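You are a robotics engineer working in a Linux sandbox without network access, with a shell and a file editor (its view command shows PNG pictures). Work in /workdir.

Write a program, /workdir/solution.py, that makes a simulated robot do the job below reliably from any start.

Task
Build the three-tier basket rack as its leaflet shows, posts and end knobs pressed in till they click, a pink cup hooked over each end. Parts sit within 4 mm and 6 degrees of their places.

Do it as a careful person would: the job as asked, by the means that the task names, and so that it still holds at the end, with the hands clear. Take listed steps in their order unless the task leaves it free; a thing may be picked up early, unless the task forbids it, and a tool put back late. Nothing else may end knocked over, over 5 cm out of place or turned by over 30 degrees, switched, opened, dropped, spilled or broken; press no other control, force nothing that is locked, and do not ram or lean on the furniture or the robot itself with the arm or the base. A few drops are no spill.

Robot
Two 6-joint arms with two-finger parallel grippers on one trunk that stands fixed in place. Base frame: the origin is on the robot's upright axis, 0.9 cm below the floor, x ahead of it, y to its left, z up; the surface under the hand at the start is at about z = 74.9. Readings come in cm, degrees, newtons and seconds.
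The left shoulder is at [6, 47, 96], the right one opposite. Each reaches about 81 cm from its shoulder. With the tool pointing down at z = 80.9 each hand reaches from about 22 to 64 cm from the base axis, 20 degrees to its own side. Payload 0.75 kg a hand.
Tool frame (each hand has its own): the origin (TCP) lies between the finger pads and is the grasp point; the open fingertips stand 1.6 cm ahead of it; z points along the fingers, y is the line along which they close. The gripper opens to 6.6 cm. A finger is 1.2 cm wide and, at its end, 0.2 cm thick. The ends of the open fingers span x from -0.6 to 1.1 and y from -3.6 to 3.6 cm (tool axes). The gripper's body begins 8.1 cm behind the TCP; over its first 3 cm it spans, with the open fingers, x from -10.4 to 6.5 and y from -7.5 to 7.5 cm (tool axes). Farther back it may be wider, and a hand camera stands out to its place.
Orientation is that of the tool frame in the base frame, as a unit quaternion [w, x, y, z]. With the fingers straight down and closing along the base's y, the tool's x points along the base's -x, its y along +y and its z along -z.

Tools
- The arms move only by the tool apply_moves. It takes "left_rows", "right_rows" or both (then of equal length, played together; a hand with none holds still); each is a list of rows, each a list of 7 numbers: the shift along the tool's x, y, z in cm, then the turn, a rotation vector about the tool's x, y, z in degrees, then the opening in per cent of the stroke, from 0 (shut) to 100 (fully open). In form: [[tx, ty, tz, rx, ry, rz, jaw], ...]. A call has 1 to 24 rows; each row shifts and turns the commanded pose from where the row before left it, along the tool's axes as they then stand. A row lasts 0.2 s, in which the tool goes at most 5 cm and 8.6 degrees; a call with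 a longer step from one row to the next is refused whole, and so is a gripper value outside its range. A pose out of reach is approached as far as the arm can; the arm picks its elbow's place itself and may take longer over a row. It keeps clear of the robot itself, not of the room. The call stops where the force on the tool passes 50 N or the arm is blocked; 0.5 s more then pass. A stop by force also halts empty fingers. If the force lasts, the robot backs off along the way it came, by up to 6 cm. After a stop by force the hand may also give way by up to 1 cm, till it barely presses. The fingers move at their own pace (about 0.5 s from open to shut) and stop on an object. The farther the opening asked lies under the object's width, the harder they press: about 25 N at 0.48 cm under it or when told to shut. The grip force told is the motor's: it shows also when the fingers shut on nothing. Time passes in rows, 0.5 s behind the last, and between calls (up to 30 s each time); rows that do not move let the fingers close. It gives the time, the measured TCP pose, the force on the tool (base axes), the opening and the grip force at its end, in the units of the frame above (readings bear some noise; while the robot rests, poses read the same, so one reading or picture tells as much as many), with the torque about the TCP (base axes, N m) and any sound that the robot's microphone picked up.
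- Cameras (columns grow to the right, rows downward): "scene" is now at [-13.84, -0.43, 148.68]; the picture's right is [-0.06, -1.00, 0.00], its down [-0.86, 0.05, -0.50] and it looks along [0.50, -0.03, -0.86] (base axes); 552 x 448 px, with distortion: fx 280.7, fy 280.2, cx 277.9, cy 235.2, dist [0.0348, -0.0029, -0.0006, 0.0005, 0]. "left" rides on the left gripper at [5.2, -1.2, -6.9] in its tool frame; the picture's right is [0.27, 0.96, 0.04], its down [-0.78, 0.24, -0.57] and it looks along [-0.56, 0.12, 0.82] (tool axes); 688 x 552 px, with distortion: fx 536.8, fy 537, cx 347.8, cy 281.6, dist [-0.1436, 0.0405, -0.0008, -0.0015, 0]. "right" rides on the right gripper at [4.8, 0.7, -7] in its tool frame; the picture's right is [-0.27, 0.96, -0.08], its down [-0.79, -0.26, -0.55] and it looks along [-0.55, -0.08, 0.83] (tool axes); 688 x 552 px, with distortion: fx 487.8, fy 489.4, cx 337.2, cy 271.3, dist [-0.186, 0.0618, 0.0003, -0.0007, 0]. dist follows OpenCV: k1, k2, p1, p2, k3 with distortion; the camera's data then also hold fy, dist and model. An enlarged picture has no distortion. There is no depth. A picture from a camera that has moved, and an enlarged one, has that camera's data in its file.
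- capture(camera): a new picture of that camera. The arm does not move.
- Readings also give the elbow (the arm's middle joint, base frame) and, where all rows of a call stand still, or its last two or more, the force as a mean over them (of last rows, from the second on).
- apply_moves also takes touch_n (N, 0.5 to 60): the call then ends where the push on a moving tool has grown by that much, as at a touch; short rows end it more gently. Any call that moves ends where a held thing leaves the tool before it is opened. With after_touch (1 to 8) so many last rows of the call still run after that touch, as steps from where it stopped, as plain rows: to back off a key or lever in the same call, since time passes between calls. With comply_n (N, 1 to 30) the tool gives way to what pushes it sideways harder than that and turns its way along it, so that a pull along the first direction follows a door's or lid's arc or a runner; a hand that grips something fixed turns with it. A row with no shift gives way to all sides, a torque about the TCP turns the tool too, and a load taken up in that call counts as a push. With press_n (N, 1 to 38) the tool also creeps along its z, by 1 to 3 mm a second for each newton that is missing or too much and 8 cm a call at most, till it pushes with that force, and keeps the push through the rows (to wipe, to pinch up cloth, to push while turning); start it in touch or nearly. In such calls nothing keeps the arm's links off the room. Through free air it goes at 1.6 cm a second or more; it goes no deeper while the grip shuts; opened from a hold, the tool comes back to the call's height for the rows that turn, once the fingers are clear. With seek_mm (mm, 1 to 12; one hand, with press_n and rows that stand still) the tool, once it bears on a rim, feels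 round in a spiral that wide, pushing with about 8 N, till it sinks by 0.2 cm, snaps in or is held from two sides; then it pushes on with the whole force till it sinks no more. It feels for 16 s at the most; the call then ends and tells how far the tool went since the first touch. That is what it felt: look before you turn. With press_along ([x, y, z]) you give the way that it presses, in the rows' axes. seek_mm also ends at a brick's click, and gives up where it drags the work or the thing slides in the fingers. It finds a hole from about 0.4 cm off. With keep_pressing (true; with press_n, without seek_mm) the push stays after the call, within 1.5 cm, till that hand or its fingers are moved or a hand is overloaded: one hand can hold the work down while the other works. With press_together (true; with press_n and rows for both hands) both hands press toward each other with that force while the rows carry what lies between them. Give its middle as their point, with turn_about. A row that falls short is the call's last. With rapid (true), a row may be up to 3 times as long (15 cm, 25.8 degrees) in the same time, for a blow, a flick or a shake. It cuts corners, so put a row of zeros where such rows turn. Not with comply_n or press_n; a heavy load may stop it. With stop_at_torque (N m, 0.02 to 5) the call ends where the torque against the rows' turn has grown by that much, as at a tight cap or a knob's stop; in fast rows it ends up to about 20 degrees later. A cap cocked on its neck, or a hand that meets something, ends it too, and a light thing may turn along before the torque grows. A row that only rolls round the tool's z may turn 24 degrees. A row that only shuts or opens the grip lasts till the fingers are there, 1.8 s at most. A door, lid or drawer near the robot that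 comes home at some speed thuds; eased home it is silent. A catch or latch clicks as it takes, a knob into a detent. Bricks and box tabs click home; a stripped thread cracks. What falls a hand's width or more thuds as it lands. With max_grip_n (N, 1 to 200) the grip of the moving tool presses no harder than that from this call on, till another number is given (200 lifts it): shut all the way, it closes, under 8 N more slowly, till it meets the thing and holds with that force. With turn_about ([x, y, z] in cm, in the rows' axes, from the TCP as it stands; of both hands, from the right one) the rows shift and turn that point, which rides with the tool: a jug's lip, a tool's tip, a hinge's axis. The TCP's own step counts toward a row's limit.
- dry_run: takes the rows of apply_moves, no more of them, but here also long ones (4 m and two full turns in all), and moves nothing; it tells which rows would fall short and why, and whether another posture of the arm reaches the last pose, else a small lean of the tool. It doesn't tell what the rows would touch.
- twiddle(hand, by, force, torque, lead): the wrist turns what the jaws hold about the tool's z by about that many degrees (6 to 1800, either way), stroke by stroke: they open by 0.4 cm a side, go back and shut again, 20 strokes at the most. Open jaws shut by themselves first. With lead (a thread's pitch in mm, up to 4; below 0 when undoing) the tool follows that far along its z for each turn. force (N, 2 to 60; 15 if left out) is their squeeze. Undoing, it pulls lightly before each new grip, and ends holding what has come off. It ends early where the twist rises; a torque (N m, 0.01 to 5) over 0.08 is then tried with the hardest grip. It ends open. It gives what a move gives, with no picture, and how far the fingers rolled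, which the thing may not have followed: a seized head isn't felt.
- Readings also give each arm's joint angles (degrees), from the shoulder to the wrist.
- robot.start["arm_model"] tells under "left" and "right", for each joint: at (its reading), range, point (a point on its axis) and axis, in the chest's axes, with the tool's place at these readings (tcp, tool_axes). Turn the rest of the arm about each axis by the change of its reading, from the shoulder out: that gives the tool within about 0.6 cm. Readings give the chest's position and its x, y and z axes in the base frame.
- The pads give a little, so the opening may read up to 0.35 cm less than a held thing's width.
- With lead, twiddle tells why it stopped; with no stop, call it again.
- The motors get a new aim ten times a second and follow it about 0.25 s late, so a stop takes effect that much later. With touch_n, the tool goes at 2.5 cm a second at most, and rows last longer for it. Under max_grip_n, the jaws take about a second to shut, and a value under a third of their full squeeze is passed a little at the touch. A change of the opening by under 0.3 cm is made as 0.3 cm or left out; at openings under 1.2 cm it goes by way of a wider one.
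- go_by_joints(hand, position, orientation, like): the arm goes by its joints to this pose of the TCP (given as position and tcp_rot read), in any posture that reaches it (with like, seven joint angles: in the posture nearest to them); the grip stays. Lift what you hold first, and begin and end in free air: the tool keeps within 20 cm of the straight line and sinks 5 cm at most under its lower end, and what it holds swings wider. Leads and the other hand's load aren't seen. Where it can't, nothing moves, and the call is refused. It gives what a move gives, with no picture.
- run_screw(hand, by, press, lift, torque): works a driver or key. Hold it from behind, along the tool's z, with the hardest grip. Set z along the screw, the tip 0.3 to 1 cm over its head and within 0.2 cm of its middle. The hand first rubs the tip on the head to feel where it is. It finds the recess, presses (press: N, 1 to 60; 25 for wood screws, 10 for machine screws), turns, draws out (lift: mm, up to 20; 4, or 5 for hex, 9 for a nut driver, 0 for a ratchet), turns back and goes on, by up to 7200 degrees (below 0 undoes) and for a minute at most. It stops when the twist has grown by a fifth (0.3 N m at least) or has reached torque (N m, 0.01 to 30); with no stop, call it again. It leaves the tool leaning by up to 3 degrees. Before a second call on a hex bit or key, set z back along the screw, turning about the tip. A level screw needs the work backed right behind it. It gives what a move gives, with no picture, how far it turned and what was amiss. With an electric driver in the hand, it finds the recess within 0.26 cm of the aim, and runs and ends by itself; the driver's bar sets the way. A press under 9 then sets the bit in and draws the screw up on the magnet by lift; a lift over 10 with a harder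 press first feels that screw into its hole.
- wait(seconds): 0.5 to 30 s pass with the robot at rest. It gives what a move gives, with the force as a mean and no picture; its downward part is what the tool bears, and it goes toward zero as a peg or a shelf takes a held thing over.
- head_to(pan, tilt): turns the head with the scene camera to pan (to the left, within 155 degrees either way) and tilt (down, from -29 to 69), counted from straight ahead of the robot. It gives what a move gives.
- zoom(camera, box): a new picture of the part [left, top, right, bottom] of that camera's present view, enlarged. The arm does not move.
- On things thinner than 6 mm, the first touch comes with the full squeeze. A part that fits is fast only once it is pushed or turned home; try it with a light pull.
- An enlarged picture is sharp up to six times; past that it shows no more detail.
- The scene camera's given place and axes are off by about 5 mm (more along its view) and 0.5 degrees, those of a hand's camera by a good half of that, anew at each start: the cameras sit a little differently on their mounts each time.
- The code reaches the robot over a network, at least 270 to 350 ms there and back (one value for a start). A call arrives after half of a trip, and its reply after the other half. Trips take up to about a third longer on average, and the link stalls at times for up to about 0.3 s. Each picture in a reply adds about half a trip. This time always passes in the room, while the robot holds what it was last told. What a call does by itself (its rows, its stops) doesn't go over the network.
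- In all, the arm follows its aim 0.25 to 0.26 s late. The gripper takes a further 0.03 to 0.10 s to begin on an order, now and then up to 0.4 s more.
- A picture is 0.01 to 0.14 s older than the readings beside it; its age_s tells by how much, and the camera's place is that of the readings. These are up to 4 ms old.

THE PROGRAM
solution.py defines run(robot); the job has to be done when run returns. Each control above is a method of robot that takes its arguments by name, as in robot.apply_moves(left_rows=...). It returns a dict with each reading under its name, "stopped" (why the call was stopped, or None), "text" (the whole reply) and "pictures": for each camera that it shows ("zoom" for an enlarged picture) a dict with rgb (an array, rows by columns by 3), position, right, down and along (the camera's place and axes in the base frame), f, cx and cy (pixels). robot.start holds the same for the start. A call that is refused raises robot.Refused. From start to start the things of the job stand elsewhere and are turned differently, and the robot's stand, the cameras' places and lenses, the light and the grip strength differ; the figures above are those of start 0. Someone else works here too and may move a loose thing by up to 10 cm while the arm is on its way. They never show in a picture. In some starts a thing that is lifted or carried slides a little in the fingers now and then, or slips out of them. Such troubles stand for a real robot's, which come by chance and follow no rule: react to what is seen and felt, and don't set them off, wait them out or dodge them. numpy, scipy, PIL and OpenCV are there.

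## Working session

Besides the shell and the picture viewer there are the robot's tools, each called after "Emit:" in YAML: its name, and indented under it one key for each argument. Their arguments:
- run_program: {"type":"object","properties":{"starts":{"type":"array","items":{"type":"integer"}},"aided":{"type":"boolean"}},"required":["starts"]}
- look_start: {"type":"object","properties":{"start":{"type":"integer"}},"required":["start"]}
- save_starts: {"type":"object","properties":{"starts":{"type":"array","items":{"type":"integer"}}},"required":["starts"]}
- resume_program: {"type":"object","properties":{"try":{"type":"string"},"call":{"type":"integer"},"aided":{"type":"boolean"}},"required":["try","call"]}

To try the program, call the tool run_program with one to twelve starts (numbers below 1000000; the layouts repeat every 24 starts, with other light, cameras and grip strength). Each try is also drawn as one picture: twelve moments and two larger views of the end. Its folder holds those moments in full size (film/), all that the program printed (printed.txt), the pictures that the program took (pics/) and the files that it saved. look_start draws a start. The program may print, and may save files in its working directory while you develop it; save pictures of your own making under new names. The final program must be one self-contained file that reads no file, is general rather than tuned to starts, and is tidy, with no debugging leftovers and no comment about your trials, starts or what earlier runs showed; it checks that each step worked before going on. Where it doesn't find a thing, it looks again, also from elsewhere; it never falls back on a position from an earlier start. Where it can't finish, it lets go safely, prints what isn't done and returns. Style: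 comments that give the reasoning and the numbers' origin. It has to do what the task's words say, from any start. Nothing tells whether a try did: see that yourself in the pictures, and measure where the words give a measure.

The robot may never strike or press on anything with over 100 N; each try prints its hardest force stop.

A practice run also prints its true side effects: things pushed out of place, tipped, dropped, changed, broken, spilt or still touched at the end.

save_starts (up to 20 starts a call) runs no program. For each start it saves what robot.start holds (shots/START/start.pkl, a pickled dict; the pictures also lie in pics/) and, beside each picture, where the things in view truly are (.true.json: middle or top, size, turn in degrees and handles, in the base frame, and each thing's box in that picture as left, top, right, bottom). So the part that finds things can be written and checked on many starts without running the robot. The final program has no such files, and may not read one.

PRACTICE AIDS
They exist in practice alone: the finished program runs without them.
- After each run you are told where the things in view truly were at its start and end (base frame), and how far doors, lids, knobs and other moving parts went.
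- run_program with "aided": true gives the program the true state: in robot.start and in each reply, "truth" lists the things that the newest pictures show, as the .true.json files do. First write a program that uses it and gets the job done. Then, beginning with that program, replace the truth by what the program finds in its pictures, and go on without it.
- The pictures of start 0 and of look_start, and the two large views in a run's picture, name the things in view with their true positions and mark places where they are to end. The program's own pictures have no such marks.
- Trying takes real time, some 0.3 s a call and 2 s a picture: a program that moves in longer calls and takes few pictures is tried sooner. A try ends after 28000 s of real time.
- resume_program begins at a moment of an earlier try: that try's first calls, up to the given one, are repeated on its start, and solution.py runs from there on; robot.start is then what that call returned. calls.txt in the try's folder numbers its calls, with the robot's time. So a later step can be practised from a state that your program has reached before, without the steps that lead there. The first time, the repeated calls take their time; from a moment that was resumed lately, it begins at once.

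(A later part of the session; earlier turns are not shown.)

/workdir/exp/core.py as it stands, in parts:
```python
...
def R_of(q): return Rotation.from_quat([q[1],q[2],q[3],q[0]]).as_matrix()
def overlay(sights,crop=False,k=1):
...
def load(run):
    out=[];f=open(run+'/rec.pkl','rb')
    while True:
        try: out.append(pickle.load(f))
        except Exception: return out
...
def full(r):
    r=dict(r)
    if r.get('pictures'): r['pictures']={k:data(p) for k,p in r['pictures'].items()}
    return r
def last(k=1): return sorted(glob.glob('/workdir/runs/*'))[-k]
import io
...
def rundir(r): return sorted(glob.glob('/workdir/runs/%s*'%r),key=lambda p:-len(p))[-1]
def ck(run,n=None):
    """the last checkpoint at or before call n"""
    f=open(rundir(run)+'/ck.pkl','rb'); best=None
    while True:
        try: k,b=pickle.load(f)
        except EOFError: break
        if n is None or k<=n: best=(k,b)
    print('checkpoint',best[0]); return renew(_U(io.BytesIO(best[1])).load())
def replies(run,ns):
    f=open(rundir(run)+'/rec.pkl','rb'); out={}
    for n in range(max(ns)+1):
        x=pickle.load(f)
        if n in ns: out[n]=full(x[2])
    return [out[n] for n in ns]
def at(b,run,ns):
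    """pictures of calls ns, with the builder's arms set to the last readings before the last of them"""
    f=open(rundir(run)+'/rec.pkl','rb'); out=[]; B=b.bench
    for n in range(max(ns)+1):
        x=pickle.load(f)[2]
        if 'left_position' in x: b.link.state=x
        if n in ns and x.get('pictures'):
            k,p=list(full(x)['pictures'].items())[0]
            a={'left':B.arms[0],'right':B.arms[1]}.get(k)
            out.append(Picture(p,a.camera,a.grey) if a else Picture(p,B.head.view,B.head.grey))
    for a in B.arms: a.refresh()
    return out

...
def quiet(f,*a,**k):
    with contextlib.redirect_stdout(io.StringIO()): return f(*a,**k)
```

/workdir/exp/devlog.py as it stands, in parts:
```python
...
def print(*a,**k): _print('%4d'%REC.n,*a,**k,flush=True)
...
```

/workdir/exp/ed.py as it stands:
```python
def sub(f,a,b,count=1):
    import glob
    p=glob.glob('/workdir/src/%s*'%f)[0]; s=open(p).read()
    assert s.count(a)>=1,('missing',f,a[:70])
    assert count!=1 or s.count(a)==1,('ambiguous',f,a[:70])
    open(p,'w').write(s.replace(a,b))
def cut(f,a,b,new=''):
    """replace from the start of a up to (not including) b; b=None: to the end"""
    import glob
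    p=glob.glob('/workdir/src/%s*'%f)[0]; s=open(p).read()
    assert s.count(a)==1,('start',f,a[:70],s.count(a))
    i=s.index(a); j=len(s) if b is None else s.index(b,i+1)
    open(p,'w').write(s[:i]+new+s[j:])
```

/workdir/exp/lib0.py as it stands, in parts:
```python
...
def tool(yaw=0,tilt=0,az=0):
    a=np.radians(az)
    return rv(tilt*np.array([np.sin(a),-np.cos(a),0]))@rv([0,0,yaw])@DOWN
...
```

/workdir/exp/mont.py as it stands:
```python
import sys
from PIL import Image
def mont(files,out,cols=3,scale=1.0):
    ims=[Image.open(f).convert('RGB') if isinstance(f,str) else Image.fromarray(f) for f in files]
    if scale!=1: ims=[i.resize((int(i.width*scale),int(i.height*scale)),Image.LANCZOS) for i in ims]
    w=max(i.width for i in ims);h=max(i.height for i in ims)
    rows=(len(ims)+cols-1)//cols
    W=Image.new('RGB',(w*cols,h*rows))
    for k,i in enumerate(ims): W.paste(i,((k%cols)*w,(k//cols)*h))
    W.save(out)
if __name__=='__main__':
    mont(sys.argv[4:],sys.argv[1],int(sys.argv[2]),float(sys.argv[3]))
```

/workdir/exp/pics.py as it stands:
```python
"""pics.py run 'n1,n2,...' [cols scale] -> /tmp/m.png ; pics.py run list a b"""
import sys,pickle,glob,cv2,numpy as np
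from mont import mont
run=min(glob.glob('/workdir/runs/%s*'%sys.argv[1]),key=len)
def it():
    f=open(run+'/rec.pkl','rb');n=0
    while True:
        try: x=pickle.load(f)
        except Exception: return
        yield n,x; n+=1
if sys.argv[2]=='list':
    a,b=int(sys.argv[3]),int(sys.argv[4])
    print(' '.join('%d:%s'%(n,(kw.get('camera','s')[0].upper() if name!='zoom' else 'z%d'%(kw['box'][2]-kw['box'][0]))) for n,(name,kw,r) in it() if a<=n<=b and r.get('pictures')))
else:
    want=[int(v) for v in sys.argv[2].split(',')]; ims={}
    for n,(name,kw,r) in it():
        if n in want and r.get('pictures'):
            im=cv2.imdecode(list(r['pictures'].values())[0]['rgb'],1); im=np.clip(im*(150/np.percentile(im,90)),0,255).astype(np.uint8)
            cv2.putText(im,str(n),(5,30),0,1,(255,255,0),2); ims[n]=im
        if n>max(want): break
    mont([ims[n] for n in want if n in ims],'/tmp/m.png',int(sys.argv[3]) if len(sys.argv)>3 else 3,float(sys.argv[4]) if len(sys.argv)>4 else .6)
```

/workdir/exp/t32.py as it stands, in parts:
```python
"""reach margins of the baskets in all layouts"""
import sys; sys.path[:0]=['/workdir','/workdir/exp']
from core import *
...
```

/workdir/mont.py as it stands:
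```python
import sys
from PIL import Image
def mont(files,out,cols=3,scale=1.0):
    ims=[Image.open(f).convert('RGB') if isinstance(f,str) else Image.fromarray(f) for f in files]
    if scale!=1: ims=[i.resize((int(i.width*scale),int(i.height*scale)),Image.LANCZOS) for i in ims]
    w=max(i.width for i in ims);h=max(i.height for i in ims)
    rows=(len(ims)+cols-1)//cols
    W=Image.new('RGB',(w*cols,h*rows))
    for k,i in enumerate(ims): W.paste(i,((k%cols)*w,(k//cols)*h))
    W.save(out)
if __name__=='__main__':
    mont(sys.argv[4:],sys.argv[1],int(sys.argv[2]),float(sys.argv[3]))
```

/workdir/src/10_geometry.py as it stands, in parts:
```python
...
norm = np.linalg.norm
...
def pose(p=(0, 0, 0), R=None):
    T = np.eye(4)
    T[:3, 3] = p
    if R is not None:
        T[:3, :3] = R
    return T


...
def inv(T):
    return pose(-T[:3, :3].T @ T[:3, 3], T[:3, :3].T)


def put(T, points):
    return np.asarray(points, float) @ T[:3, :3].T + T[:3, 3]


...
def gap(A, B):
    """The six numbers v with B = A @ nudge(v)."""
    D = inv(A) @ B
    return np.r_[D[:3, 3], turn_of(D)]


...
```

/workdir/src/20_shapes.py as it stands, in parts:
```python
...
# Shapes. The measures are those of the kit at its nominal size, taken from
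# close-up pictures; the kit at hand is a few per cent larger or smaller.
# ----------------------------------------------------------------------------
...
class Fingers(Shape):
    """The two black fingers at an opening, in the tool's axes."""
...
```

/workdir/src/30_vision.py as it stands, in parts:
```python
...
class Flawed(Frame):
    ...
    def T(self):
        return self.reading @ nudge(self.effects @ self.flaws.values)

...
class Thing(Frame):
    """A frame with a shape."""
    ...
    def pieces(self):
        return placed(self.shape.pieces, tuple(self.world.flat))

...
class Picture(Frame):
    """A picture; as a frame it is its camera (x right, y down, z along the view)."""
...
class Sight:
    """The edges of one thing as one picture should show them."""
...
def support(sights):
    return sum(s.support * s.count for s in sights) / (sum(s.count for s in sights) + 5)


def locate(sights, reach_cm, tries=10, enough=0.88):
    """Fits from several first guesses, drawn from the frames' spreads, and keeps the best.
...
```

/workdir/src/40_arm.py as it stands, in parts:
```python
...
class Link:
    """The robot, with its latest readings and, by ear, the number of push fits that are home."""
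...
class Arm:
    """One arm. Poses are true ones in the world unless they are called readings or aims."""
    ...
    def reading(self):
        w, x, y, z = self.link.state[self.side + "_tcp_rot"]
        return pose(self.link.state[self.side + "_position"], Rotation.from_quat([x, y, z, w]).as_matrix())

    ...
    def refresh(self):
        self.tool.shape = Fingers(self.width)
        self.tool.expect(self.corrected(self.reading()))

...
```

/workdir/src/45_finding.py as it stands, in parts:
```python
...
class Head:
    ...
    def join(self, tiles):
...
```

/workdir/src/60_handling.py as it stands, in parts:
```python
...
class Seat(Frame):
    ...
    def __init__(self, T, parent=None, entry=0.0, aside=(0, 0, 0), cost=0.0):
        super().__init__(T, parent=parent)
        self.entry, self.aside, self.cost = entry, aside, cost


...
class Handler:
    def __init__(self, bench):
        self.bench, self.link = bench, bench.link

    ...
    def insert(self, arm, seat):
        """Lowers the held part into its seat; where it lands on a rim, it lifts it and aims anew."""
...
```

```bash
cd /workdir; exp/lg 026_start50 0 262 "down|rack|press|\?|rival" | cut -c1-150 | head -90; python3 exp/pics.py 026_start50 968,989,1009,1028,1048,1068,1088,1108 4 0.65
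```

```text
 20 purple [58.99 -4.17 79.92] 0.93 1.043355961259047
 21 green [67.52 20.39 79.16] 0.96 1.043355961259047
 22 blue [65.95 -29.87 79.18] 0.98 1.043355961259047
 24 left cal [0.5 0.99 0.22 -2.5 1.53 -1.31] [0.95, 0.78, 0.99] 1.0437
 26 left cal [-0.06 -0.12 -0.14 0.25 -0.41 0.15] [0.84, 0.98, 0.78] 1.06
 28 left cal [-0.07 -0.04 -0.01 0.06 -0.08 -0.] [0.99, 0.94] 1.0602
 31 left cal [0.02 0.01 -0.02 -0. 0.01 -0.] [0.97] 1.0581
 34 left cal [-0.02 0.01 -0.04 -0.01 0.01 0.] [0.97, 0.99] 1.0584
 36 left cal [-0.02 -0.01 -0.04 -0.03 0.01 0.] [0.94, 0.96] 1.0586
 38 left cal [-0.01 -0.01 -0.02 0. 0. -0.] [1.0] 1.0581
 41 right cal [0.48 0.33 -0.25 -0.96 1.66 1.63] [0.92] 1.0577
 44 right cal [0. -0.06 -0.08 -0.02 0.35 -0.1] [0.95, 1.0] 1.0586
 48 right cal [-0.01 0. -0.05 -0.03 0.06 -0.01] [1.0, 0.96] 1.0597
 51 right cal [0.03 0.04 -0.03 0.02 0.14 0.04] [0.95, 0.82, 0.88] 1.0573
 53 right cal [0. 0.02 -0.03 0.01 0.01 0.02] [0.92, 0.94] 1.0568
 55 right cal [-0.01 0.01 -0.02 -0. 0. 0.] [0.95] 1.0575
 57 right cal [-0. 0.01 -0.02 -0. 0. 0.] [0.96] 1.0581
 57 calibrated 1.0576 [0.2, 0.2, 0.2, 0.3, 0.6, 0.2, 0.3, 0.3, 0.4, 0.3, 0.3, 0.3, 0.2, 0.3, 0.2, 0.2, 0.2, 0.3, 0.3, 0.3, 0.2, 0.2, 0.2, 0.6, 0.2, 0.
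 64 verge [17.48 -0. 83.5] -179.3266290996252 [(1.0, 150)]
 64 verge [44.86 -0.19 72.94] -1.8838641331567576 [(1.0, 150)]
 64 mat ends -33.75 36.25
 66 verge [18.95 0. 72.94] 178.14741720633265 [(0.93, 141)]
 74 studied [55.41 -24.58 76.74] 96 -27 0.18 3.6 [0.38, 0.07, 0.11]
 79 studied [55.52 -24.66 73.39] 90 -5 0.49 3.6 [0.41, 0.41, 0.65]
 85 studied [55.54 -24.45 75.53] 41 -4 0.45 3.6 [0.6, 0.57, 0.22]
 91 studied [55.85 23.34 78.23] 0 -137 0.94 0 [0.9, 0.99, 0.98]
 95 studied [55.05 17.89 78.24] 0 -107 0.97 0 [1.0, 1.0, 0.96]
 98 site [30.35 2. 78.01] brink [17.48 0. 83.5] gap 3.9722534188410705
 98 TAKE knob t=239.3 right cost 0.55 open 4.6 tilt 24 [47.98 -1.53 75.95] -> [28.33 -29.47 74.42] [45. 51. 68. 11. 39. 155.]
 103 seen [-0.22 0.02 0.13] [-0.02 0. -3.77] [(1.0, 94), (0.43, 40)]
 109 at pick [0.18 0.12 0.44] [-0.21 0.62 -0.] [-0.9 0.2 8.]
 110 shut 2.45 2.64
 111 lifted [-0.19 -0.2 1.32] [0.34 -0.64 -0.19] [16.5 17. -7.8]
 116 held [-0.01 0.13 0.13 0.44 -0.08 0.41] [(0.5, 75), (0.96, 57)]
 116 held [-0.24 0.12 0.03 -13. 13.76 -2.4] [(0.99, 78), (0.55, 50)]
 116 held [-0.25 0.1 1.46 -13.16 14.94 2.23] [(1.0, 69), (0.48, 49)]
 119 aligned 2 [0.03 0.33] 0.13 [-11.2 -6.9 6.2]
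 125 seated False [-0.57 -0.26 -0.13 -13.93 29.2 -1.2] [(0.12, 94), (0.2, 94)]
 129 studied [28.24 -29.45 74.69] 150 126 0.16 3.6 [0.15, 0.15, 0.18]
 129 lost knob [28.24 -29.45 74.69]
 142 studied [33.89 -23.47 74.49] 95 -43 0.98 0 [0.99, 1.0, 1.0]
 142 TAKE knob t=359.9 left cost 0.45 open 4.6 tilt 24 [47.67 3.9 76.13] -> [29.37 33.52 74.42] [-52. 50. 69. 23. 46. 125.]
 149 seen [-0.01 0.01 -0.13] [-0.32 0.24 -2.91] [(1.0, 94), (1.0, 28)]
 153 at pick [-0.06 0.12 0.07] [0.4 -0.43 0.06] [-11.6 14.9 2.9]
 154 shut 2.38 2.64
 155 lifted [-0.03 -0.03 2.27] [-0.29 0.22 0.03] [8.9 -12.6 -6.5]
 160 held [0.06 0.15 -0.06 1.64 1.71 0.49] [(0.98, 67), (0.58, 73)]
 163 aligned 2 [0.08 0.37] 0.08 [3.1 -1.6 5.2]
 171 seated False [0.11 -0.16 0.1 2.09 2.07 4.8] [(1.0, 94), (0.45, 92)]
 171 TAKE purple t=444.8 right cost 0.92 open 2.3 tilt 30 [60.96 -3.92 76.48] -> [30.35 2. 78.01] [36. 57. 56. -26. 45. 52.]
 176 seen [0.19 0.88 0.15] [-0.63 -0.18 0.4] [(0.12, 78), (0.33, 355)]
 176 lost purple [60.96 -3.92 76.48]
 176 Setback: the purple is not where it was thought to be
 185 TAKE purple t=492.4 right cost 4.31 open 2.3 tilt 36 [65.26 -2.29 76.47] -> [30.35 2. 78.01] [37. 62. 47. -31. 45. 55.]
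 189 seen [-0.38 -0.05 0.31] [0.17 0.11 -0.13] [(0.77, 108), (0.89, 324)]
 194 at pick [0.05 0.05 0.03] [0.09 0.06 -0.12] [-23.7 -18.4 4.4]
 195 shut 0.24 0.32
 196 lifted [-0.02 -0.13 1.62] [0.2 0.21 -0.48] [-2.9 -3.1 -9.3]
 200 held [-0.24 -0.27 -0.55 -0.34 1.82 0.24] [(0.48, 71), (0.97, 303)]
 202 aligned 1 [0.28 0.52] 0.43 [-1.6 -5.3 3.7]
 209 seated False [0.01 0.11 0.16 0.33 0.38 0.2] [(0.82, 119), (0.96, 332)]
 213 left cal [-0.01 -0. -0.02 0.01 0.03 0.01] [0.96] 1.0571
 216 left cal [0. 0.03 -0.03 -0.04 0.1 0.04] [1.0] 1.0579
 218 left cal [-0. 0.02 -0.01 -0.07 0.03 0.] [0.94] 1.0579
 221 right cal [0. 0.01 -0.01 -0.07 -0.06 0.04] [0.94] 1.0574
 223 right cal [-0. 0.01 -0.01 -0. 0.06 -0.05] [0.94] 1.0586
 225 right cal [0. -0.01 0. 0.12 -0.04 0.01] [0.98] 1.0577
 225 calibrated 1.0576 [0.2, 0.2, 0.2, 0.3, 0.6, 0.2, 0.3, 0.3, 0.4, 0.3, 0.4, 0.3, 0.2, 0.3, 0.2, 0.2, 0.2, 0.3, 0.3, 0.3, 0.1, 0.2, 0.2, 0.6, 0.2, 0
 227 TAKE divider t=618.8 right cost 0.04 open 2.3 tilt 0 [45.12 -23.16 76.49] -> [30.24 -1.45 76.28] [32. 35. 93. -0. 52. -54.]
 231 seen [-0.18 -0.01 0.24] [-0.02 -0.06 0.13] [(0.83, 100), (0.84, 135)]
 236 at pick [-0.18 0. -0.21] [-0.36 -0.05 -0.23] [-13.5 -8.2 5.4]
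 237 shut 1.65 0.32
 237 Setback: the fingers missed the divider
 247 TAKE divider t=670.7 right cost 0.04 open 2.3 tilt 2 [49.32 -23.52 76.7] -> [30.25 -1.45 76.28] [29. 40. 84. -1. 55. -57.]
 251 seen [-0.08 0. 0.01] [1.15 0.01 0.04] [(0.94, 97), (0.87, 136)]
 257 at pick [-0.2 -0.13 -0.16] [-0.33 0.58 -0.18] [-14.8 -9.1 2.8]
 258 shut 0.21 0.32
 259 lifted [0.09 0.04 1.74] [-0.5 0.14 0.06] [-3.2 -1.8 -8.4]
```

View /tmp/m.png

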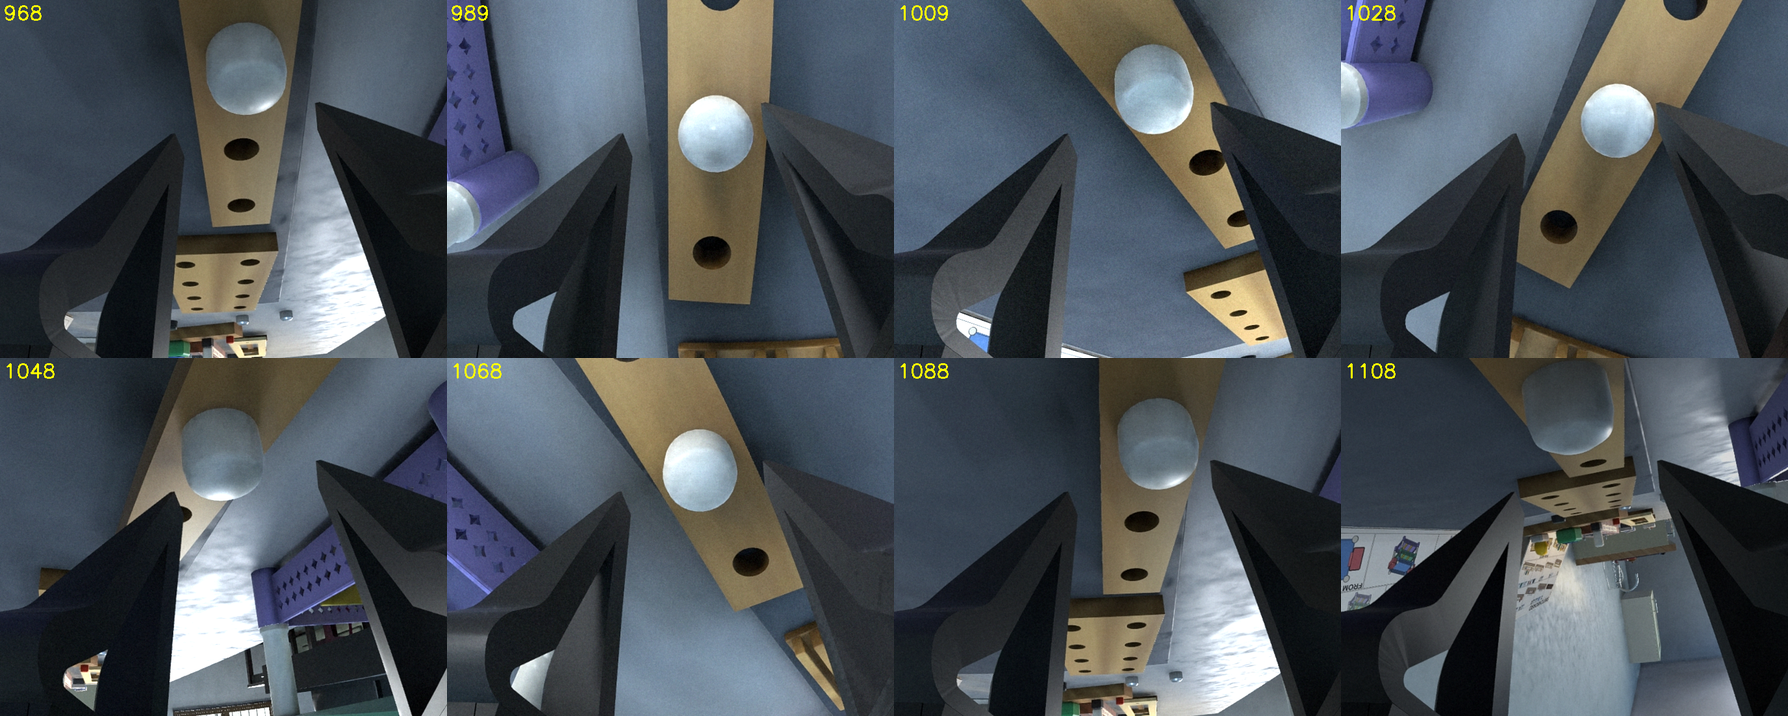

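```bash
cd /workdir; sed -n '/^class Fingers/,/^class Verge/p' src/20_shapes.py; sed -n '/^class Pegged/,/^class /p' src/20_shapes.py; cat > /tmp/a.py <<'E'
import sys; sys.path[:0]=['/workdir','/workdir/exp']
from core import *
import os
for r in sorted(os.listdir('/workdir/runs')):
    if r[:3] not in('025','026','021'): continue
    n,_=pickle.load(open('/workdir/runs/'+r+'/ck.pkl','rb'))
    b=quiet(ck,r,n); B=b.bench
    st=replies(r,[0])[0]; out=[]
    for a in B.arms:
        w,x,y,z=st[a.side+'_tcp_rot']; T0=inv(pose(st[a.side+'_position'],R_of([w,x,y,z])))@Picture(st['pictures'][a.side]).T
        tip=put(a.camera.T@inv(T0),[.5,0,1.6])-[.5,0,1.6]
        out.append(f'{a.camera.T[:3,3]-T0[:3,3]} {gap(T0,a.camera.T)[3:]} toolflaw {a.flaws.values[13:16]}')
    print(r[:3],r[9:],' | '.join(out))
E
python3 /tmp/a.py | sed 's/  */ /g'
```

```text
class Fingers(Shape):
    """The two black fingers at an opening, in the tool's axes."""

    tint = np.float32([-0.45, -0.45, -0.45])
    spacing = 0.14

    def __init__(self, width):
        blade = np.vstack([corners((0.02, 1.0), (-0.09, 0.07), [1.6]), corners((-2.09, 2.21), (0.49, 2.67), [-4.4])])
        root = np.vstack([corners((-1.8, 2.0), (0.4, 2.3), [-3.4]), corners((-2.6, 3.1), (0.5, 3.0), (-4.9, -6.2)),
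                          corners((-2.0, 2.0), (0.5, 2.7), [-8.1])])
        pieces = [(points + Y * width / 2) * [1, side, 1] for points in (blade, root) for side in (-1, 1)]
        super().__init__("fingers", 1.0, pieces, pieces[:2])

    def edges(self, eye):
        edges = super().edges(eye)
        return tuple(column[edges[0][:, 2] > -2.8] for column in edges)


class Verge(Shape):
class Pegged(Shape):
    """A post or a knob. Origin where it bears on the socket, the peg below it."""

    PEG = [(0.55, -1.4), (0.7, -1.2), (0.7, 0.1)]
    LENGTHS = {"long post": 7.0, "short post": 4.8}
    turns = range(0, 360, 15)

    def __init__(self, kind, scale):
        if kind == "knob":
            length = 2.0
            profiles = [[(1.25, 0), (1.25, 1.05), (1.16, 1.5), (0.8, 1.83), (0.1, 2.0)]]
        else:
            length = self.LENGTHS[kind]
            profiles = [[(1.2, 0), (1.2, 0.3), (1.0, 0.5)], [(1.01, 0.1), (1.01, length)],
                        [(0.7, length - 0.1), (0.7, length + 1.0), (0.43, length + 1.4)]]
        pieces = [lathe(profile) for profile in [self.PEG] + profiles]
        super().__init__(kind, scale, pieces, pieces)
        self.spacing = 0.12 if kind == "knob" else 0.18
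        self.length = length * scale
        self.girth = (2.5 if kind == "knob" else 2.0) * scale

    def buried(self, points):
        return points[:, 2] < -0.01

    def grips(self):
        """From above on a standing one; one that lies leaves room only for the fingers' very ends."""
        if self.kind == "knob":
            spots = [(0.0, 0.95, 0.9), (0.1, 0.85, 1.15), (0.15, 1.15, 1.05)]
        else:
            spots = [(0.0, self.length - 1.4, 0.5), (0.2, self.length - 1.6, 1.1), (0.3, self.length - 2.8, 1.1)]
        return [(cost + min((tilt / 70) ** 2, abs(tilt) / 100), pinch([0, 0, z], Y, tilt, ahead))
                for cost, z, ahead in spots for tilt in range(-128, 129, 8)]


def rounded(a, b, radius, z):
    """A rectangle with round corners, from its +x side round against the clock."""
    return np.array([np.array([sx * (a - radius), sy * (b - radius), z]) + radius * toward(90 * k + step)
                     for k, (sx, sy) in enumerate([(1, 1), (-1, 1), (-1, -1), (1, -1)])
                     for step in (0, 30, 60, 90)])


class Cup(Shape):
021 14 [-0.14 0.1 0.3 ] [ 0.02 0.21 -0.74] toolflaw [-0.18 0.19 0.26] | [ 0.02 0.16 -0.36] [ 0.05 -0.05 0.18] toolflaw [-0.04 0.01 -0.21]
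021 17 [-0.1 0.1 0.15] [-0.19 0.28 0.01] toolflaw [-0.06 -0.01 -0.17] | [ 0. 0.12 -0.03] [-0.03 0.06 -0.21] toolflaw [-0.06 0.02 -0.15]
021 24 [ 0.28 0.05 -0.48] [ 0.18 0.16 -0.21] toolflaw [-0.08 -0.07 -0.2 ] | [-0.12 0.04 -0.12] [-0.12 -0.28 -0.02] toolflaw [-0.1 0.03 -0.1 ]
021 25 [0.2 0.01 0.53] [-0.2 -0.1 -0.3] toolflaw [-0.09 -0.06 -0.07] | [-0.15 -0.27 0.5 ] [ 0.02 -0.3 -0.1 ] toolflaw [-0.09 0.05 -0.08]
021 27 [-0.2 0.13 0.19] [0.17 0.13 0.44] toolflaw [-0.07 -0.01 -0.16] | [-0.03 0.29 0.04] [-0. 0.14 -0.05] toolflaw [-0.07 0.07 -0.1 ]
021 28 [-0.24 0.07 0.3 ] [ 0.03 -0.07 -0.24] toolflaw [-0.12 -0.01 -0.16] | [-0.22 -0.12 0.15] [ 0.04 -0.3 -0.02] toolflaw [-0.1 0.01 -0.12]
021 31 [ 0.09 0.06 -0.13] [ 0.13 -0.02 -0.06] toolflaw [-0.05 -0.05 -0.2 ] | [ 0.1 -0.24 -0.21] [-0.1 -0.24 -0.01] toolflaw [-0.06 0.06 -0.12]
021 33 [ 0.11 -0.16 0.12] [-0.24 0.21 -0.05] toolflaw [-0.05 -0.06 -0.16] | [-0.3 0.11 0.13] [-0.23 0.06 -0.01] toolflaw [-0.11 0.02 -0.14]
021 34 [-0.51 0.14 0.64] [-0.11 -0.02 -0.15] toolflaw [-0.03 -0.03 -0.19] | [-0.28 -0.11 0.45] [-0.22 0.18 0.19] toolflaw [-0.08 0.02 -0.13]
021 38 [0.05 0.09 0.36] [-0.08 0.19 -0.03] toolflaw [-0.05 -0.01 -0.24] | [-0.33 -0.05 0.49] [ 0.04 -0.22 0.1 ] toolflaw [-0.06 0.06 -0.23]
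021 40 [0.21 0.28 0.67] [-0.31 0.04 0.38] toolflaw [-0.05 -0.03 -0.2 ] | [-0.01 0.07 0.33] [-0.01 -0.3 0.4 ] toolflaw [-0.04 0.03 -0.11]
021 45 [-0.02 -0. -0.48] [-0.14 -0.11 -0.01] toolflaw [-0.04 -0.01 -0.11] | [-0.18 -0.21 -0.05] [-0.09 0.04 0.36] toolflaw [-0.09 0.05 -0.08]
025 25 [0.2 0.01 0.53] [-0.2 -0.1 -0.3] toolflaw [-0.09 -0.06 -0.07] | [-0.15 -0.27 0.5 ] [ 0.01 -0.3 -0.1 ] toolflaw [-0.06 0.04 -0.16]
025 29 [-0.23 -0.05 0.47] [-0.06 -0.13 -0.25] toolflaw [-0.04 -0.04 -0.2 ] | [ 0.17 0.2 -0.29] [-0.14 -0.1 0.3 ] toolflaw [-0.03 0.05 -0.22]
025 30 [0.16 0.19 0.34] [-0.02 0.49 -0.09] toolflaw [-0.04 -0.02 -0.21] | [-0.07 -0.02 0.19] [-0.08 -0.09 0.17] toolflaw [-0.06 0.05 -0.16]
025 32 [0.19 0.33 0.28] [-0.07 -0.22 -0.19] toolflaw [-0.04 -0.02 -0.19] | [-0.43 0.19 0.23] [-0.12 -0.11 0.79] toolflaw [-0.04 0. -0.21]
025 33 [ 0.11 -0.16 0.12] [-0.24 0.21 -0.05] toolflaw [-0.03 -0.02 -0.19] | [-0.3 0.11 0.13] [-0.23 0.05 -0.01] toolflaw [-0.06 0.04 -0.24]
025 36 [ 0.1 -0.02 0.22] [ 0.12 0.07 -0.1 ] toolflaw [-0.05 -0.03 -0.19] | [ 0.07 -0.1 -0.1 ] [-0.17 -0.01 0.13] toolflaw [-0.04 0.05 -0.15]
025 37 [-0. 0.08 0.27] [0.05 0.16 0.07] toolflaw [-0.05 -0.05 -0.2 ] | [ 0.08 -0.07 0.01] [-0.29 -0.15 0.15] toolflaw [-0.08 0.05 -0.1 ]
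025 39 [-0.36 0.09 0.65] [0.11 0.11 0. ] toolflaw [-0.06 -0.02 -0.06] | [ 0.12 -0.01 -0.01] [ 0. -0.21 0.03] toolflaw [-0.06 0.02 -0.18]
025 42 [-0.16 0.01 0.52] [ 0. 0.05 -0.06] toolflaw [-0.02 -0.04 -0.22] | [-0.35 0.08 0.5 ] [-0.25 -0.04 -0.07] toolflaw [-0.06 0.05 -0.18]
025 43 [-0.03 0.2 -0.07] [ 0.06 0.14 -0.15] toolflaw [ 0. -0.01 -0.24] | [-0.24 -0.1 0.46] [-0.15 -0.2 0.03] toolflaw [-0.06 0.05 -0.07]
026 41 [ 0.01 -0.29 -0.07] [ 0.25 0.15 -0.2 ] toolflaw [-0.01 -0.07 -0.19] | [ 0.01 0.08 -0.02] [-0.25 -0.21 0.11] toolflaw [-0.09 0.05 -0.08]
026 46 [-0.02 -0.14 0.31] [-0.25 0.19 0.13] toolflaw [-0.13 0.04 0.02] | [0.02 0.08 0.19] [-0.04 -0.2 0.16] toolflaw [-0.03 0.06 -0.23]
026 47 [ 0.12 0.15 -0.32] [ 0.02 0.15 -0.17] toolflaw [-0.08 0. -0.1 ] | [ 0.12 -0.04 0.38] [ 0.18 -0.1 0.04] toolflaw [-0.05 0.03 -0.19]
026 49 [ 0.15 0.04 -0.05] [ 0.06 0.1 -0.11] toolflaw [-0.03 -0.06 -0.25] | [-0.18 -0.06 0.09] [-0.04 -0.15 0.09] toolflaw [-0.06 0.07 -0.15]
026 50 [ 0.36 -0.28 -0.09] [ 0.24 0.12 -0.16] toolflaw [-0.08 -0.03 -0.05] | [ 0.43 -0.3 0.16] [-0.27 0.83 -1.16] toolflaw [ 0.12 0.31 -0.54]
026 51 [-0.3 -0.17 0.51] [-0.03 0.12 0.22] toolflaw [-0.09 0.02 -0.09] | [-0.19 0.14 0.29] [ 0.33 -0.29 0.78] toolflaw [-0.19 -0.21 0.13]
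026 52 [ 0.02 0.27 -0.03] [0.01 0.09 0.08] toolflaw [-0.07 0.01 -0.2 ] | [0.05 0.14 0.16] [0.18 0.02 0.3 ] toolflaw [-0.04 0.03 -0.22]
026 55 [0.04 0.04 0.07] [ 0.22 -0.02 -0.12] toolflaw [-0.01 -0.05 -0.23] | [-0.4 -0.06 0.26] [ 0.08 -0.09 0.08] toolflaw [ 0. 0.03 -0.25]
026 56 [-0.11 -0.15 0.22] [-0.13 -0.1 0.47] toolflaw [-0.05 -0.04 -0.15] | [-0.05 0.27 -0.04] [ 0.01 -0.32 0.48] toolflaw [-0.04 0.04 -0.15]
026 58 [-0.16 -0.1 0.23] [-0.01 0.02 -0.11] toolflaw [-0.09 -0.04 -0.21] | [-0.17 -0.36 -0.24] [-0.24 -0.04 -0.14] toolflaw [-0.16 -0.01 -0.1 ]
026 59 [-0.28 0.23 0.21] [-0.21 0.26 -0.33] toolflaw [-0.06 0.02 -0.08] | [-0.24 0.18 -0.04] [-0.27 -0.12 0.23] toolflaw [-0.05 0.06 -0.15]
026 64 [ 0.11 0.27 -0.32] [-0.18 0.24 -0.26] toolflaw [-0.05 -0.03 -0.24] | [ 0.51 0.13 -0.13] [ 0.07 -0.15 -0.15] toolflaw [-0.05 -0. -0.19]
```

```bash
cd /workdir; cat > exp/t33.py <<'E'
"""camera mount fits"""
import sys; sys.path[:0]=['/workdir','/workdir/exp']
from core import *
import os,types
def setup(r):
    f=open(rundir(r)+'/rec.pkl','rb'); L=[pickle.load(f) for _ in range(18)]
    st=full(L[0][2]); out=[]
    for side in('left','right'):
        link=Link(types.SimpleNamespace(start=st)); arm=Arm(link,side); pics=[]
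        for name,kw,x in L[1:]:
            if 'left_position' in x and len(pics)<4: link.state=x
            if name=='capture' and kw['camera']==side: pics.append(Picture(full(x)['pictures'][side],arm.camera))
        arm.refresh(); out.append((arm,pics))
    return out
if __name__=='__main__':
    ims=[]
    for r,k in(('026_start50',1),('026_start51',1),('021_start14',0)):
        arm,pics=setup(r)[k]
        s=[Sight(p,arm.tool) for p in pics]; locate(s,.8)
        print(arm.width,arm.camera.T[:3,3]-arm.camera.prior[:3,3],[(round(x.support,2),x.count) for x in s])
        ims.append(np.hstack([overlay([x]) for x in s[::3]]))
    cv2.imwrite('/tmp/m.png',np.vstack(ims)[...,::-1])
E
python3 exp/t33.py
```

```text
6.61 [ 0.43 -0.3   0.16] [(0.75, 137), (0.83, 137), (0.82, 137), (0.82, 137)]
6.6 [-0.19  0.14  0.29] [(0.78, 136), (0.74, 136), (0.75, 136), (0.76, 136)]
6.6 [-0.14  0.1   0.3 ] [(0.77, 125), (0.67, 125), (0.73, 125), (0.72, 125)]
```

View /tmp/m.png

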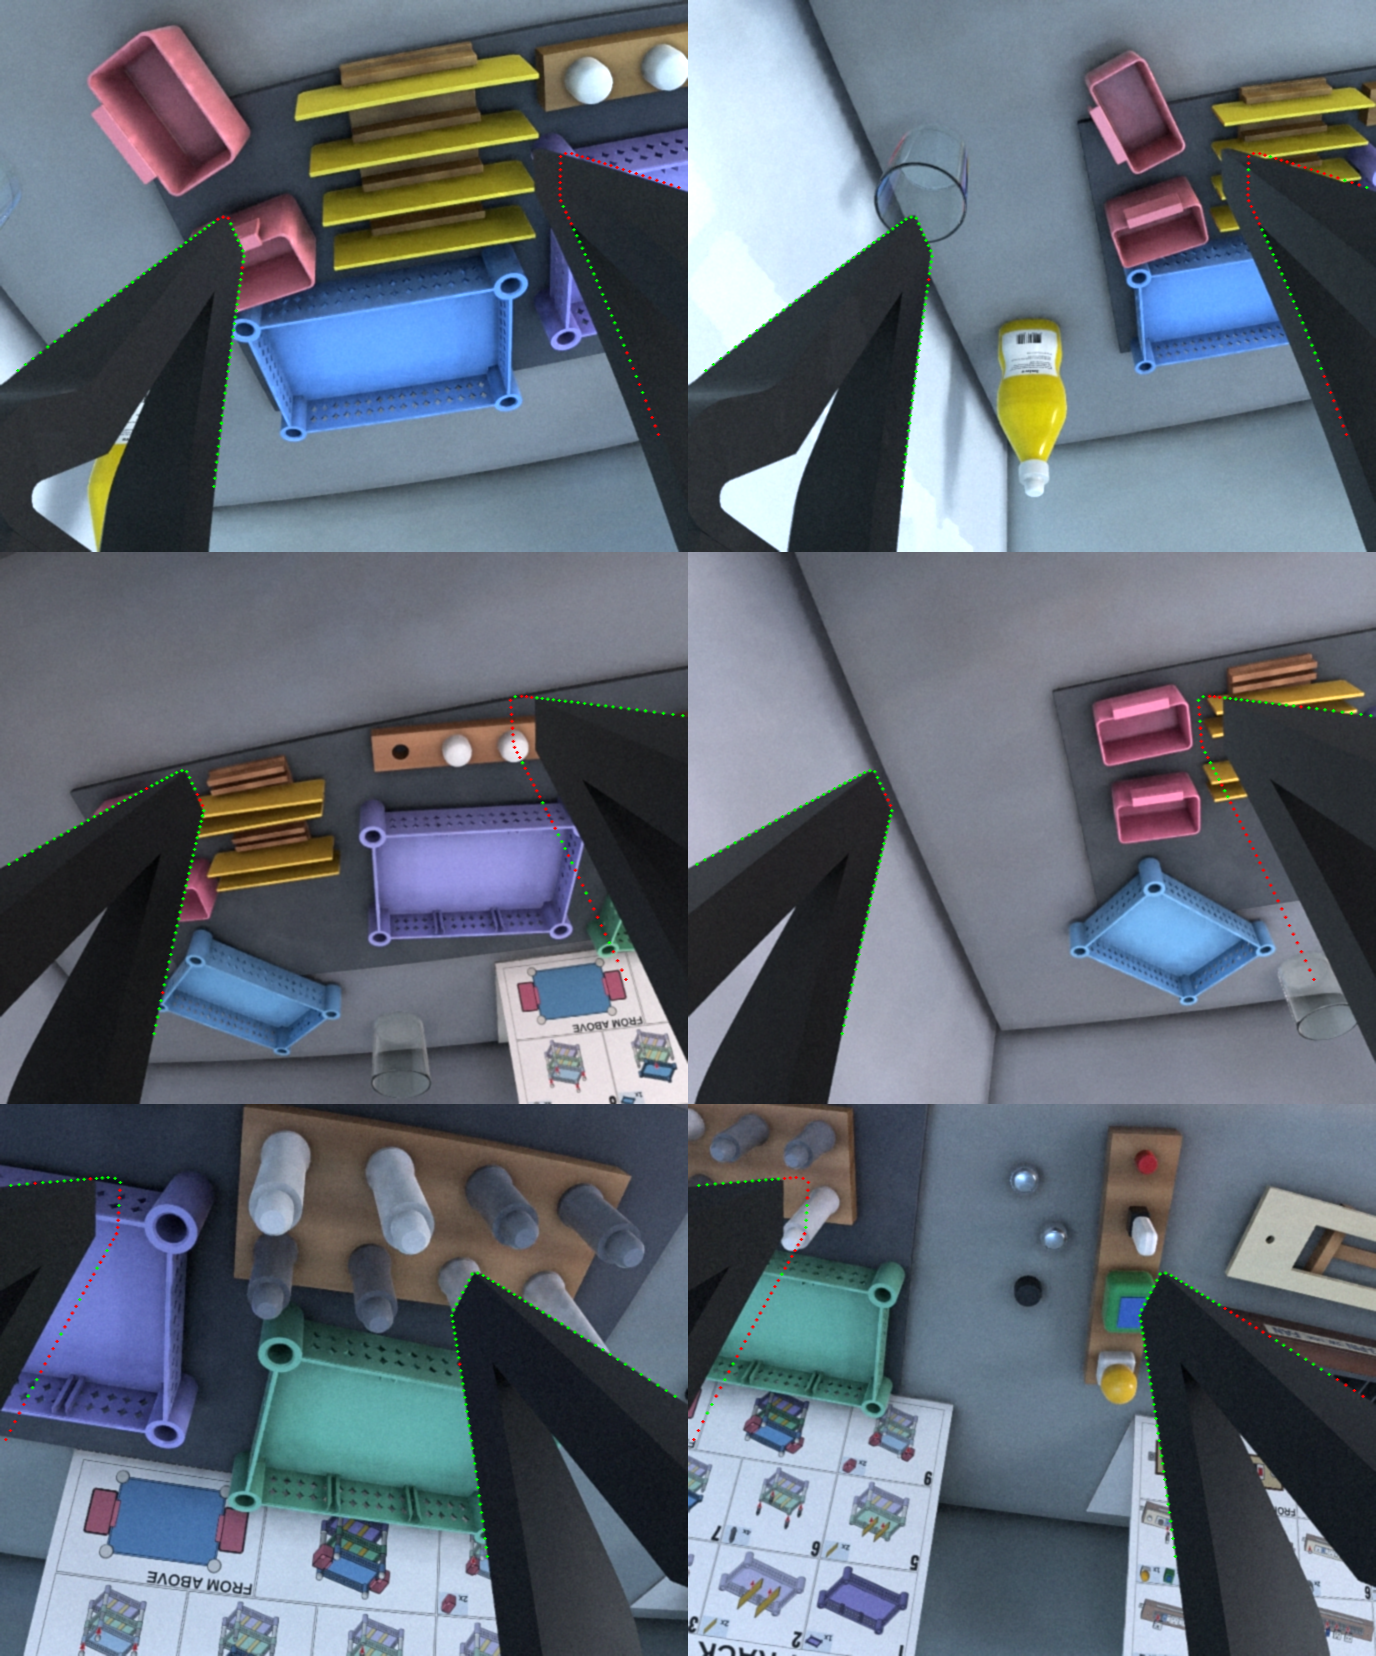

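```bash
cd /workdir; cat > /tmp/p.py <<'E'
import sys; sys.path.insert(0,'/workdir/exp')
from ed import *
sub('20','''    """The two black fingers at an opening, in the tool's axes."""''','''    """The black fingers, or one of them, at an opening, in the tool's axes."""''')
sub('20','def __init__(self, width):','def __init__(self, width, sides=(-1, 1)):')
sub('20','''for points in (blade, root) for side in (-1, 1)]
        super().__init__("fingers", 1.0, pieces, pieces[:2])''','''for points in (blade, root) for side in sides]
        super().__init__("fingers", 1.0, pieces, pieces[:len(sides)])''')
E
python3 /tmp/p.py; cat > /tmp/a.py <<'E'
import sys; sys.path[:0]=['/workdir','/workdir/exp']
from t33 import *
runs=[r for r in sorted(os.listdir('/workdir/runs')) if r[:3] in('016','020','021','025','026')]
for r in runs[int(sys.argv[1])::2]:
    out=[]
    for arm,pics in setup(r):
        s=[Sight(p,arm.tool) for p in pics]; locate(s,.8); old=arm.camera.T.copy(); so=support(s)
        arm.camera.T=arm.camera.prior.copy(); t0=time.time()
        S=[[Sight(p,Thing(Fingers(arm.width,[k]),arm.tool.T)) for p in pics] for k in(-1,1)]
        locate(S[0]+S[1],1.0,tries=20)
        out.append(f'{so:.2f} -> {support(S[0]):.2f} {support(S[1]):.2f} d={norm((arm.camera.T-old)[:3,3]):.2f} {time.time()-t0:.1f}s')
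    print(r,' | '.join(out),flush=True)
E
python3 /tmp/a.py 0 > /tmp/o0 2>&1 & python3 /tmp/a.py 1 > /tmp/o1 2>&1; wait; sort /tmp/o0 /tmp/o1 | sed 's/_start/ /'
```

```text
016 0 0.96 -> 0.94 0.95 d=0.00 0.1s | 0.92 -> 0.95 0.88 d=0.00 0.1s
016 1 0.68 -> 0.96 0.95 d=0.53 0.1s | 0.96 -> 0.98 0.93 d=0.00 0.1s
016 10 0.91 -> 0.85 0.95 d=0.00 0.1s | 0.67 -> 0.93 0.76 d=0.23 1.1s
016 12 0.94 -> 0.92 0.95 d=0.00 0.1s | 0.95 -> 0.98 0.91 d=0.00 0.1s
016 13 0.95 -> 0.91 0.96 d=0.00 0.1s | 0.96 -> 0.98 0.93 d=0.00 0.1s
016 19 0.97 -> 0.96 0.96 d=0.00 0.1s | 0.95 -> 0.98 0.90 d=0.00 0.1s
016 3 0.97 -> 0.96 0.95 d=0.00 0.1s | 0.93 -> 0.97 0.88 d=0.00 0.3s
016 4 0.96 -> 0.95 0.97 d=0.00 0.1s | 0.71 -> 0.92 0.87 d=0.74 0.1s
016 5 0.95 -> 0.94 0.94 d=0.00 0.1s | 0.96 -> 0.98 0.92 d=0.00 0.1s
016 7 0.96 -> 0.95 0.96 d=0.00 0.1s | 0.97 -> 0.98 0.93 d=0.00 0.1s
016 8 0.95 -> 0.96 0.92 d=0.00 0.1s | 0.96 -> 0.98 0.92 d=0.00 0.0s
016 9 0.95 -> 0.94 0.95 d=0.00 0.1s | 0.95 -> 0.98 0.89 d=0.00 0.0s
020 14 0.70 -> 0.92 0.89 d=0.64 0.1s | 0.95 -> 0.97 0.92 d=0.00 0.1s
020 15 0.97 -> 0.97 0.95 d=0.00 0.1s | 0.93 -> 0.97 0.88 d=0.00 0.1s
020 16 0.94 -> 0.94 0.91 d=0.00 0.1s | 0.95 -> 0.98 0.91 d=0.00 0.1s
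020 17 0.97 -> 0.96 0.96 d=0.00 0.1s | 0.94 -> 0.97 0.88 d=0.00 0.1s
020 21 0.93 -> 0.95 0.89 d=0.00 0.1s | 0.95 -> 0.97 0.92 d=0.00 0.1s
020 22 0.98 -> 0.96 0.97 d=0.00 0.1s | 0.95 -> 0.97 0.90 d=0.00 0.0s
020 23 0.97 -> 0.97 0.95 d=0.00 0.0s | 0.96 -> 0.98 0.92 d=0.00 0.1s
020 26 0.97 -> 0.97 0.96 d=0.00 0.1s | 0.91 -> 0.97 0.82 d=0.00 0.1s
020 28 0.96 -> 0.94 0.96 d=0.00 0.1s | 0.97 -> 0.97 0.94 d=0.00 0.1s
020 31 0.96 -> 0.97 0.93 d=0.00 0.0s | 0.95 -> 0.98 0.90 d=0.00 0.1s
020 35 0.90 -> 0.88 0.92 d=0.00 0.1s | 0.92 -> 0.95 0.88 d=0.00 0.1s
020 44 0.94 -> 0.94 0.93 d=0.00 0.0s | 0.94 -> 0.97 0.89 d=0.00 0.1s
021 14 0.71 -> 0.91 0.90 d=0.60 0.1s | 0.95 -> 0.97 0.90 d=0.00 0.1s
021 17 0.97 -> 0.96 0.96 d=0.00 0.1s | 0.94 -> 0.97 0.88 d=0.00 0.1s
021 24 0.96 -> 0.96 0.95 d=0.00 0.1s | 0.97 -> 0.98 0.93 d=0.00 0.1s
021 25 0.88 -> 0.85 0.89 d=0.00 1.1s | 0.93 -> 0.97 0.87 d=0.00 0.2s
021 27 0.96 -> 0.96 0.95 d=0.00 0.1s | 0.90 -> 0.96 0.83 d=0.00 0.1s
021 28 0.96 -> 0.95 0.96 d=0.00 0.1s | 0.97 -> 0.97 0.94 d=0.00 0.1s
021 31 0.96 -> 0.97 0.93 d=0.00 0.0s | 0.95 -> 0.98 0.90 d=0.00 0.1s
021 33 0.95 -> 0.95 0.93 d=0.00 0.1s | 0.91 -> 0.97 0.84 d=0.00 0.1s
021 34 0.95 -> 0.94 0.95 d=0.00 0.1s | 0.94 -> 0.98 0.88 d=0.00 0.1s
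021 38 0.92 -> 0.89 0.93 d=0.00 0.1s | 0.94 -> 0.97 0.88 d=0.00 0.1s
021 40 0.95 -> 0.96 0.93 d=0.00 0.1s | 0.97 -> 0.98 0.92 d=0.00 0.1s
021 45 0.92 -> 0.92 0.90 d=0.00 0.1s | 0.94 -> 0.95 0.92 d=0.00 0.1s
025 25 0.88 -> 0.85 0.89 d=0.00 1.1s | 0.93 -> 0.97 0.87 d=0.00 0.2s
025 29 0.96 -> 0.94 0.97 d=0.00 0.1s | 0.94 -> 0.98 0.87 d=0.00 0.1s
025 30 0.95 -> 0.93 0.94 d=0.00 0.1s | 0.94 -> 0.98 0.88 d=0.00 0.0s
025 32 0.95 -> 0.96 0.92 d=0.00 0.1s | 0.96 -> 0.97 0.93 d=0.00 0.1s
025 33 0.94 -> 0.95 0.93 d=0.00 0.1s | 0.91 -> 0.97 0.85 d=0.00 0.1s
025 36 0.94 -> 0.93 0.94 d=0.00 0.1s | 0.93 -> 0.97 0.88 d=0.00 0.1s
025 37 0.97 -> 0.97 0.96 d=0.00 0.0s | 0.97 -> 0.96 0.96 d=0.00 0.0s
025 39 0.97 -> 0.95 0.97 d=0.00 0.1s | 0.93 -> 0.98 0.85 d=0.00 0.1s
025 42 0.95 -> 0.94 0.94 d=0.00 0.1s | 0.94 -> 0.98 0.88 d=0.00 0.1s
025 43 0.96 -> 0.95 0.97 d=0.00 0.1s | 0.95 -> 0.98 0.89 d=0.00 0.1s
026 41 0.94 -> 0.95 0.92 d=0.00 0.1s | 0.93 -> 0.98 0.87 d=0.00 0.0s
026 46 0.95 -> 0.92 0.96 d=0.00 0.1s | 0.91 -> 0.96 0.86 d=0.00 0.0s
026 47 0.95 -> 0.95 0.94 d=0.00 0.1s | 0.96 -> 0.97 0.93 d=0.00 0.1s
026 49 0.91 -> 0.87 0.92 d=0.00 0.1s | 0.93 -> 0.98 0.86 d=0.00 0.1s
026 50 0.97 -> 0.95 0.98 d=0.00 0.1s | 0.80 -> 0.97 0.85 d=0.93 0.1s
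026 51 0.98 -> 0.97 0.96 d=0.00 0.1s | 0.75 -> 0.98 0.94 d=0.68 0.1s
026 52 0.97 -> 0.97 0.94 d=0.00 0.1s | 0.94 -> 0.98 0.88 d=0.00 0.1s
026 55 0.94 -> 0.94 0.92 d=0.00 0.0s | 0.95 -> 0.98 0.90 d=0.00 0.1s
026 56 0.89 -> 0.87 0.90 d=0.00 0.1s | 0.90 -> 0.97 0.83 d=0.00 0.1s
026 58 0.96 -> 0.95 0.96 d=0.00 0.1s | 0.94 -> 0.96 0.89 d=0.00 0.1s
026 59 0.94 -> 0.92 0.94 d=0.00 0.1s | 0.97 -> 0.98 0.94 d=0.00 0.1s
026 64 0.93 -> 0.91 0.92 d=0.00 0.1s | 0.97 -> 0.98 0.93 d=0.00 0.1s
```

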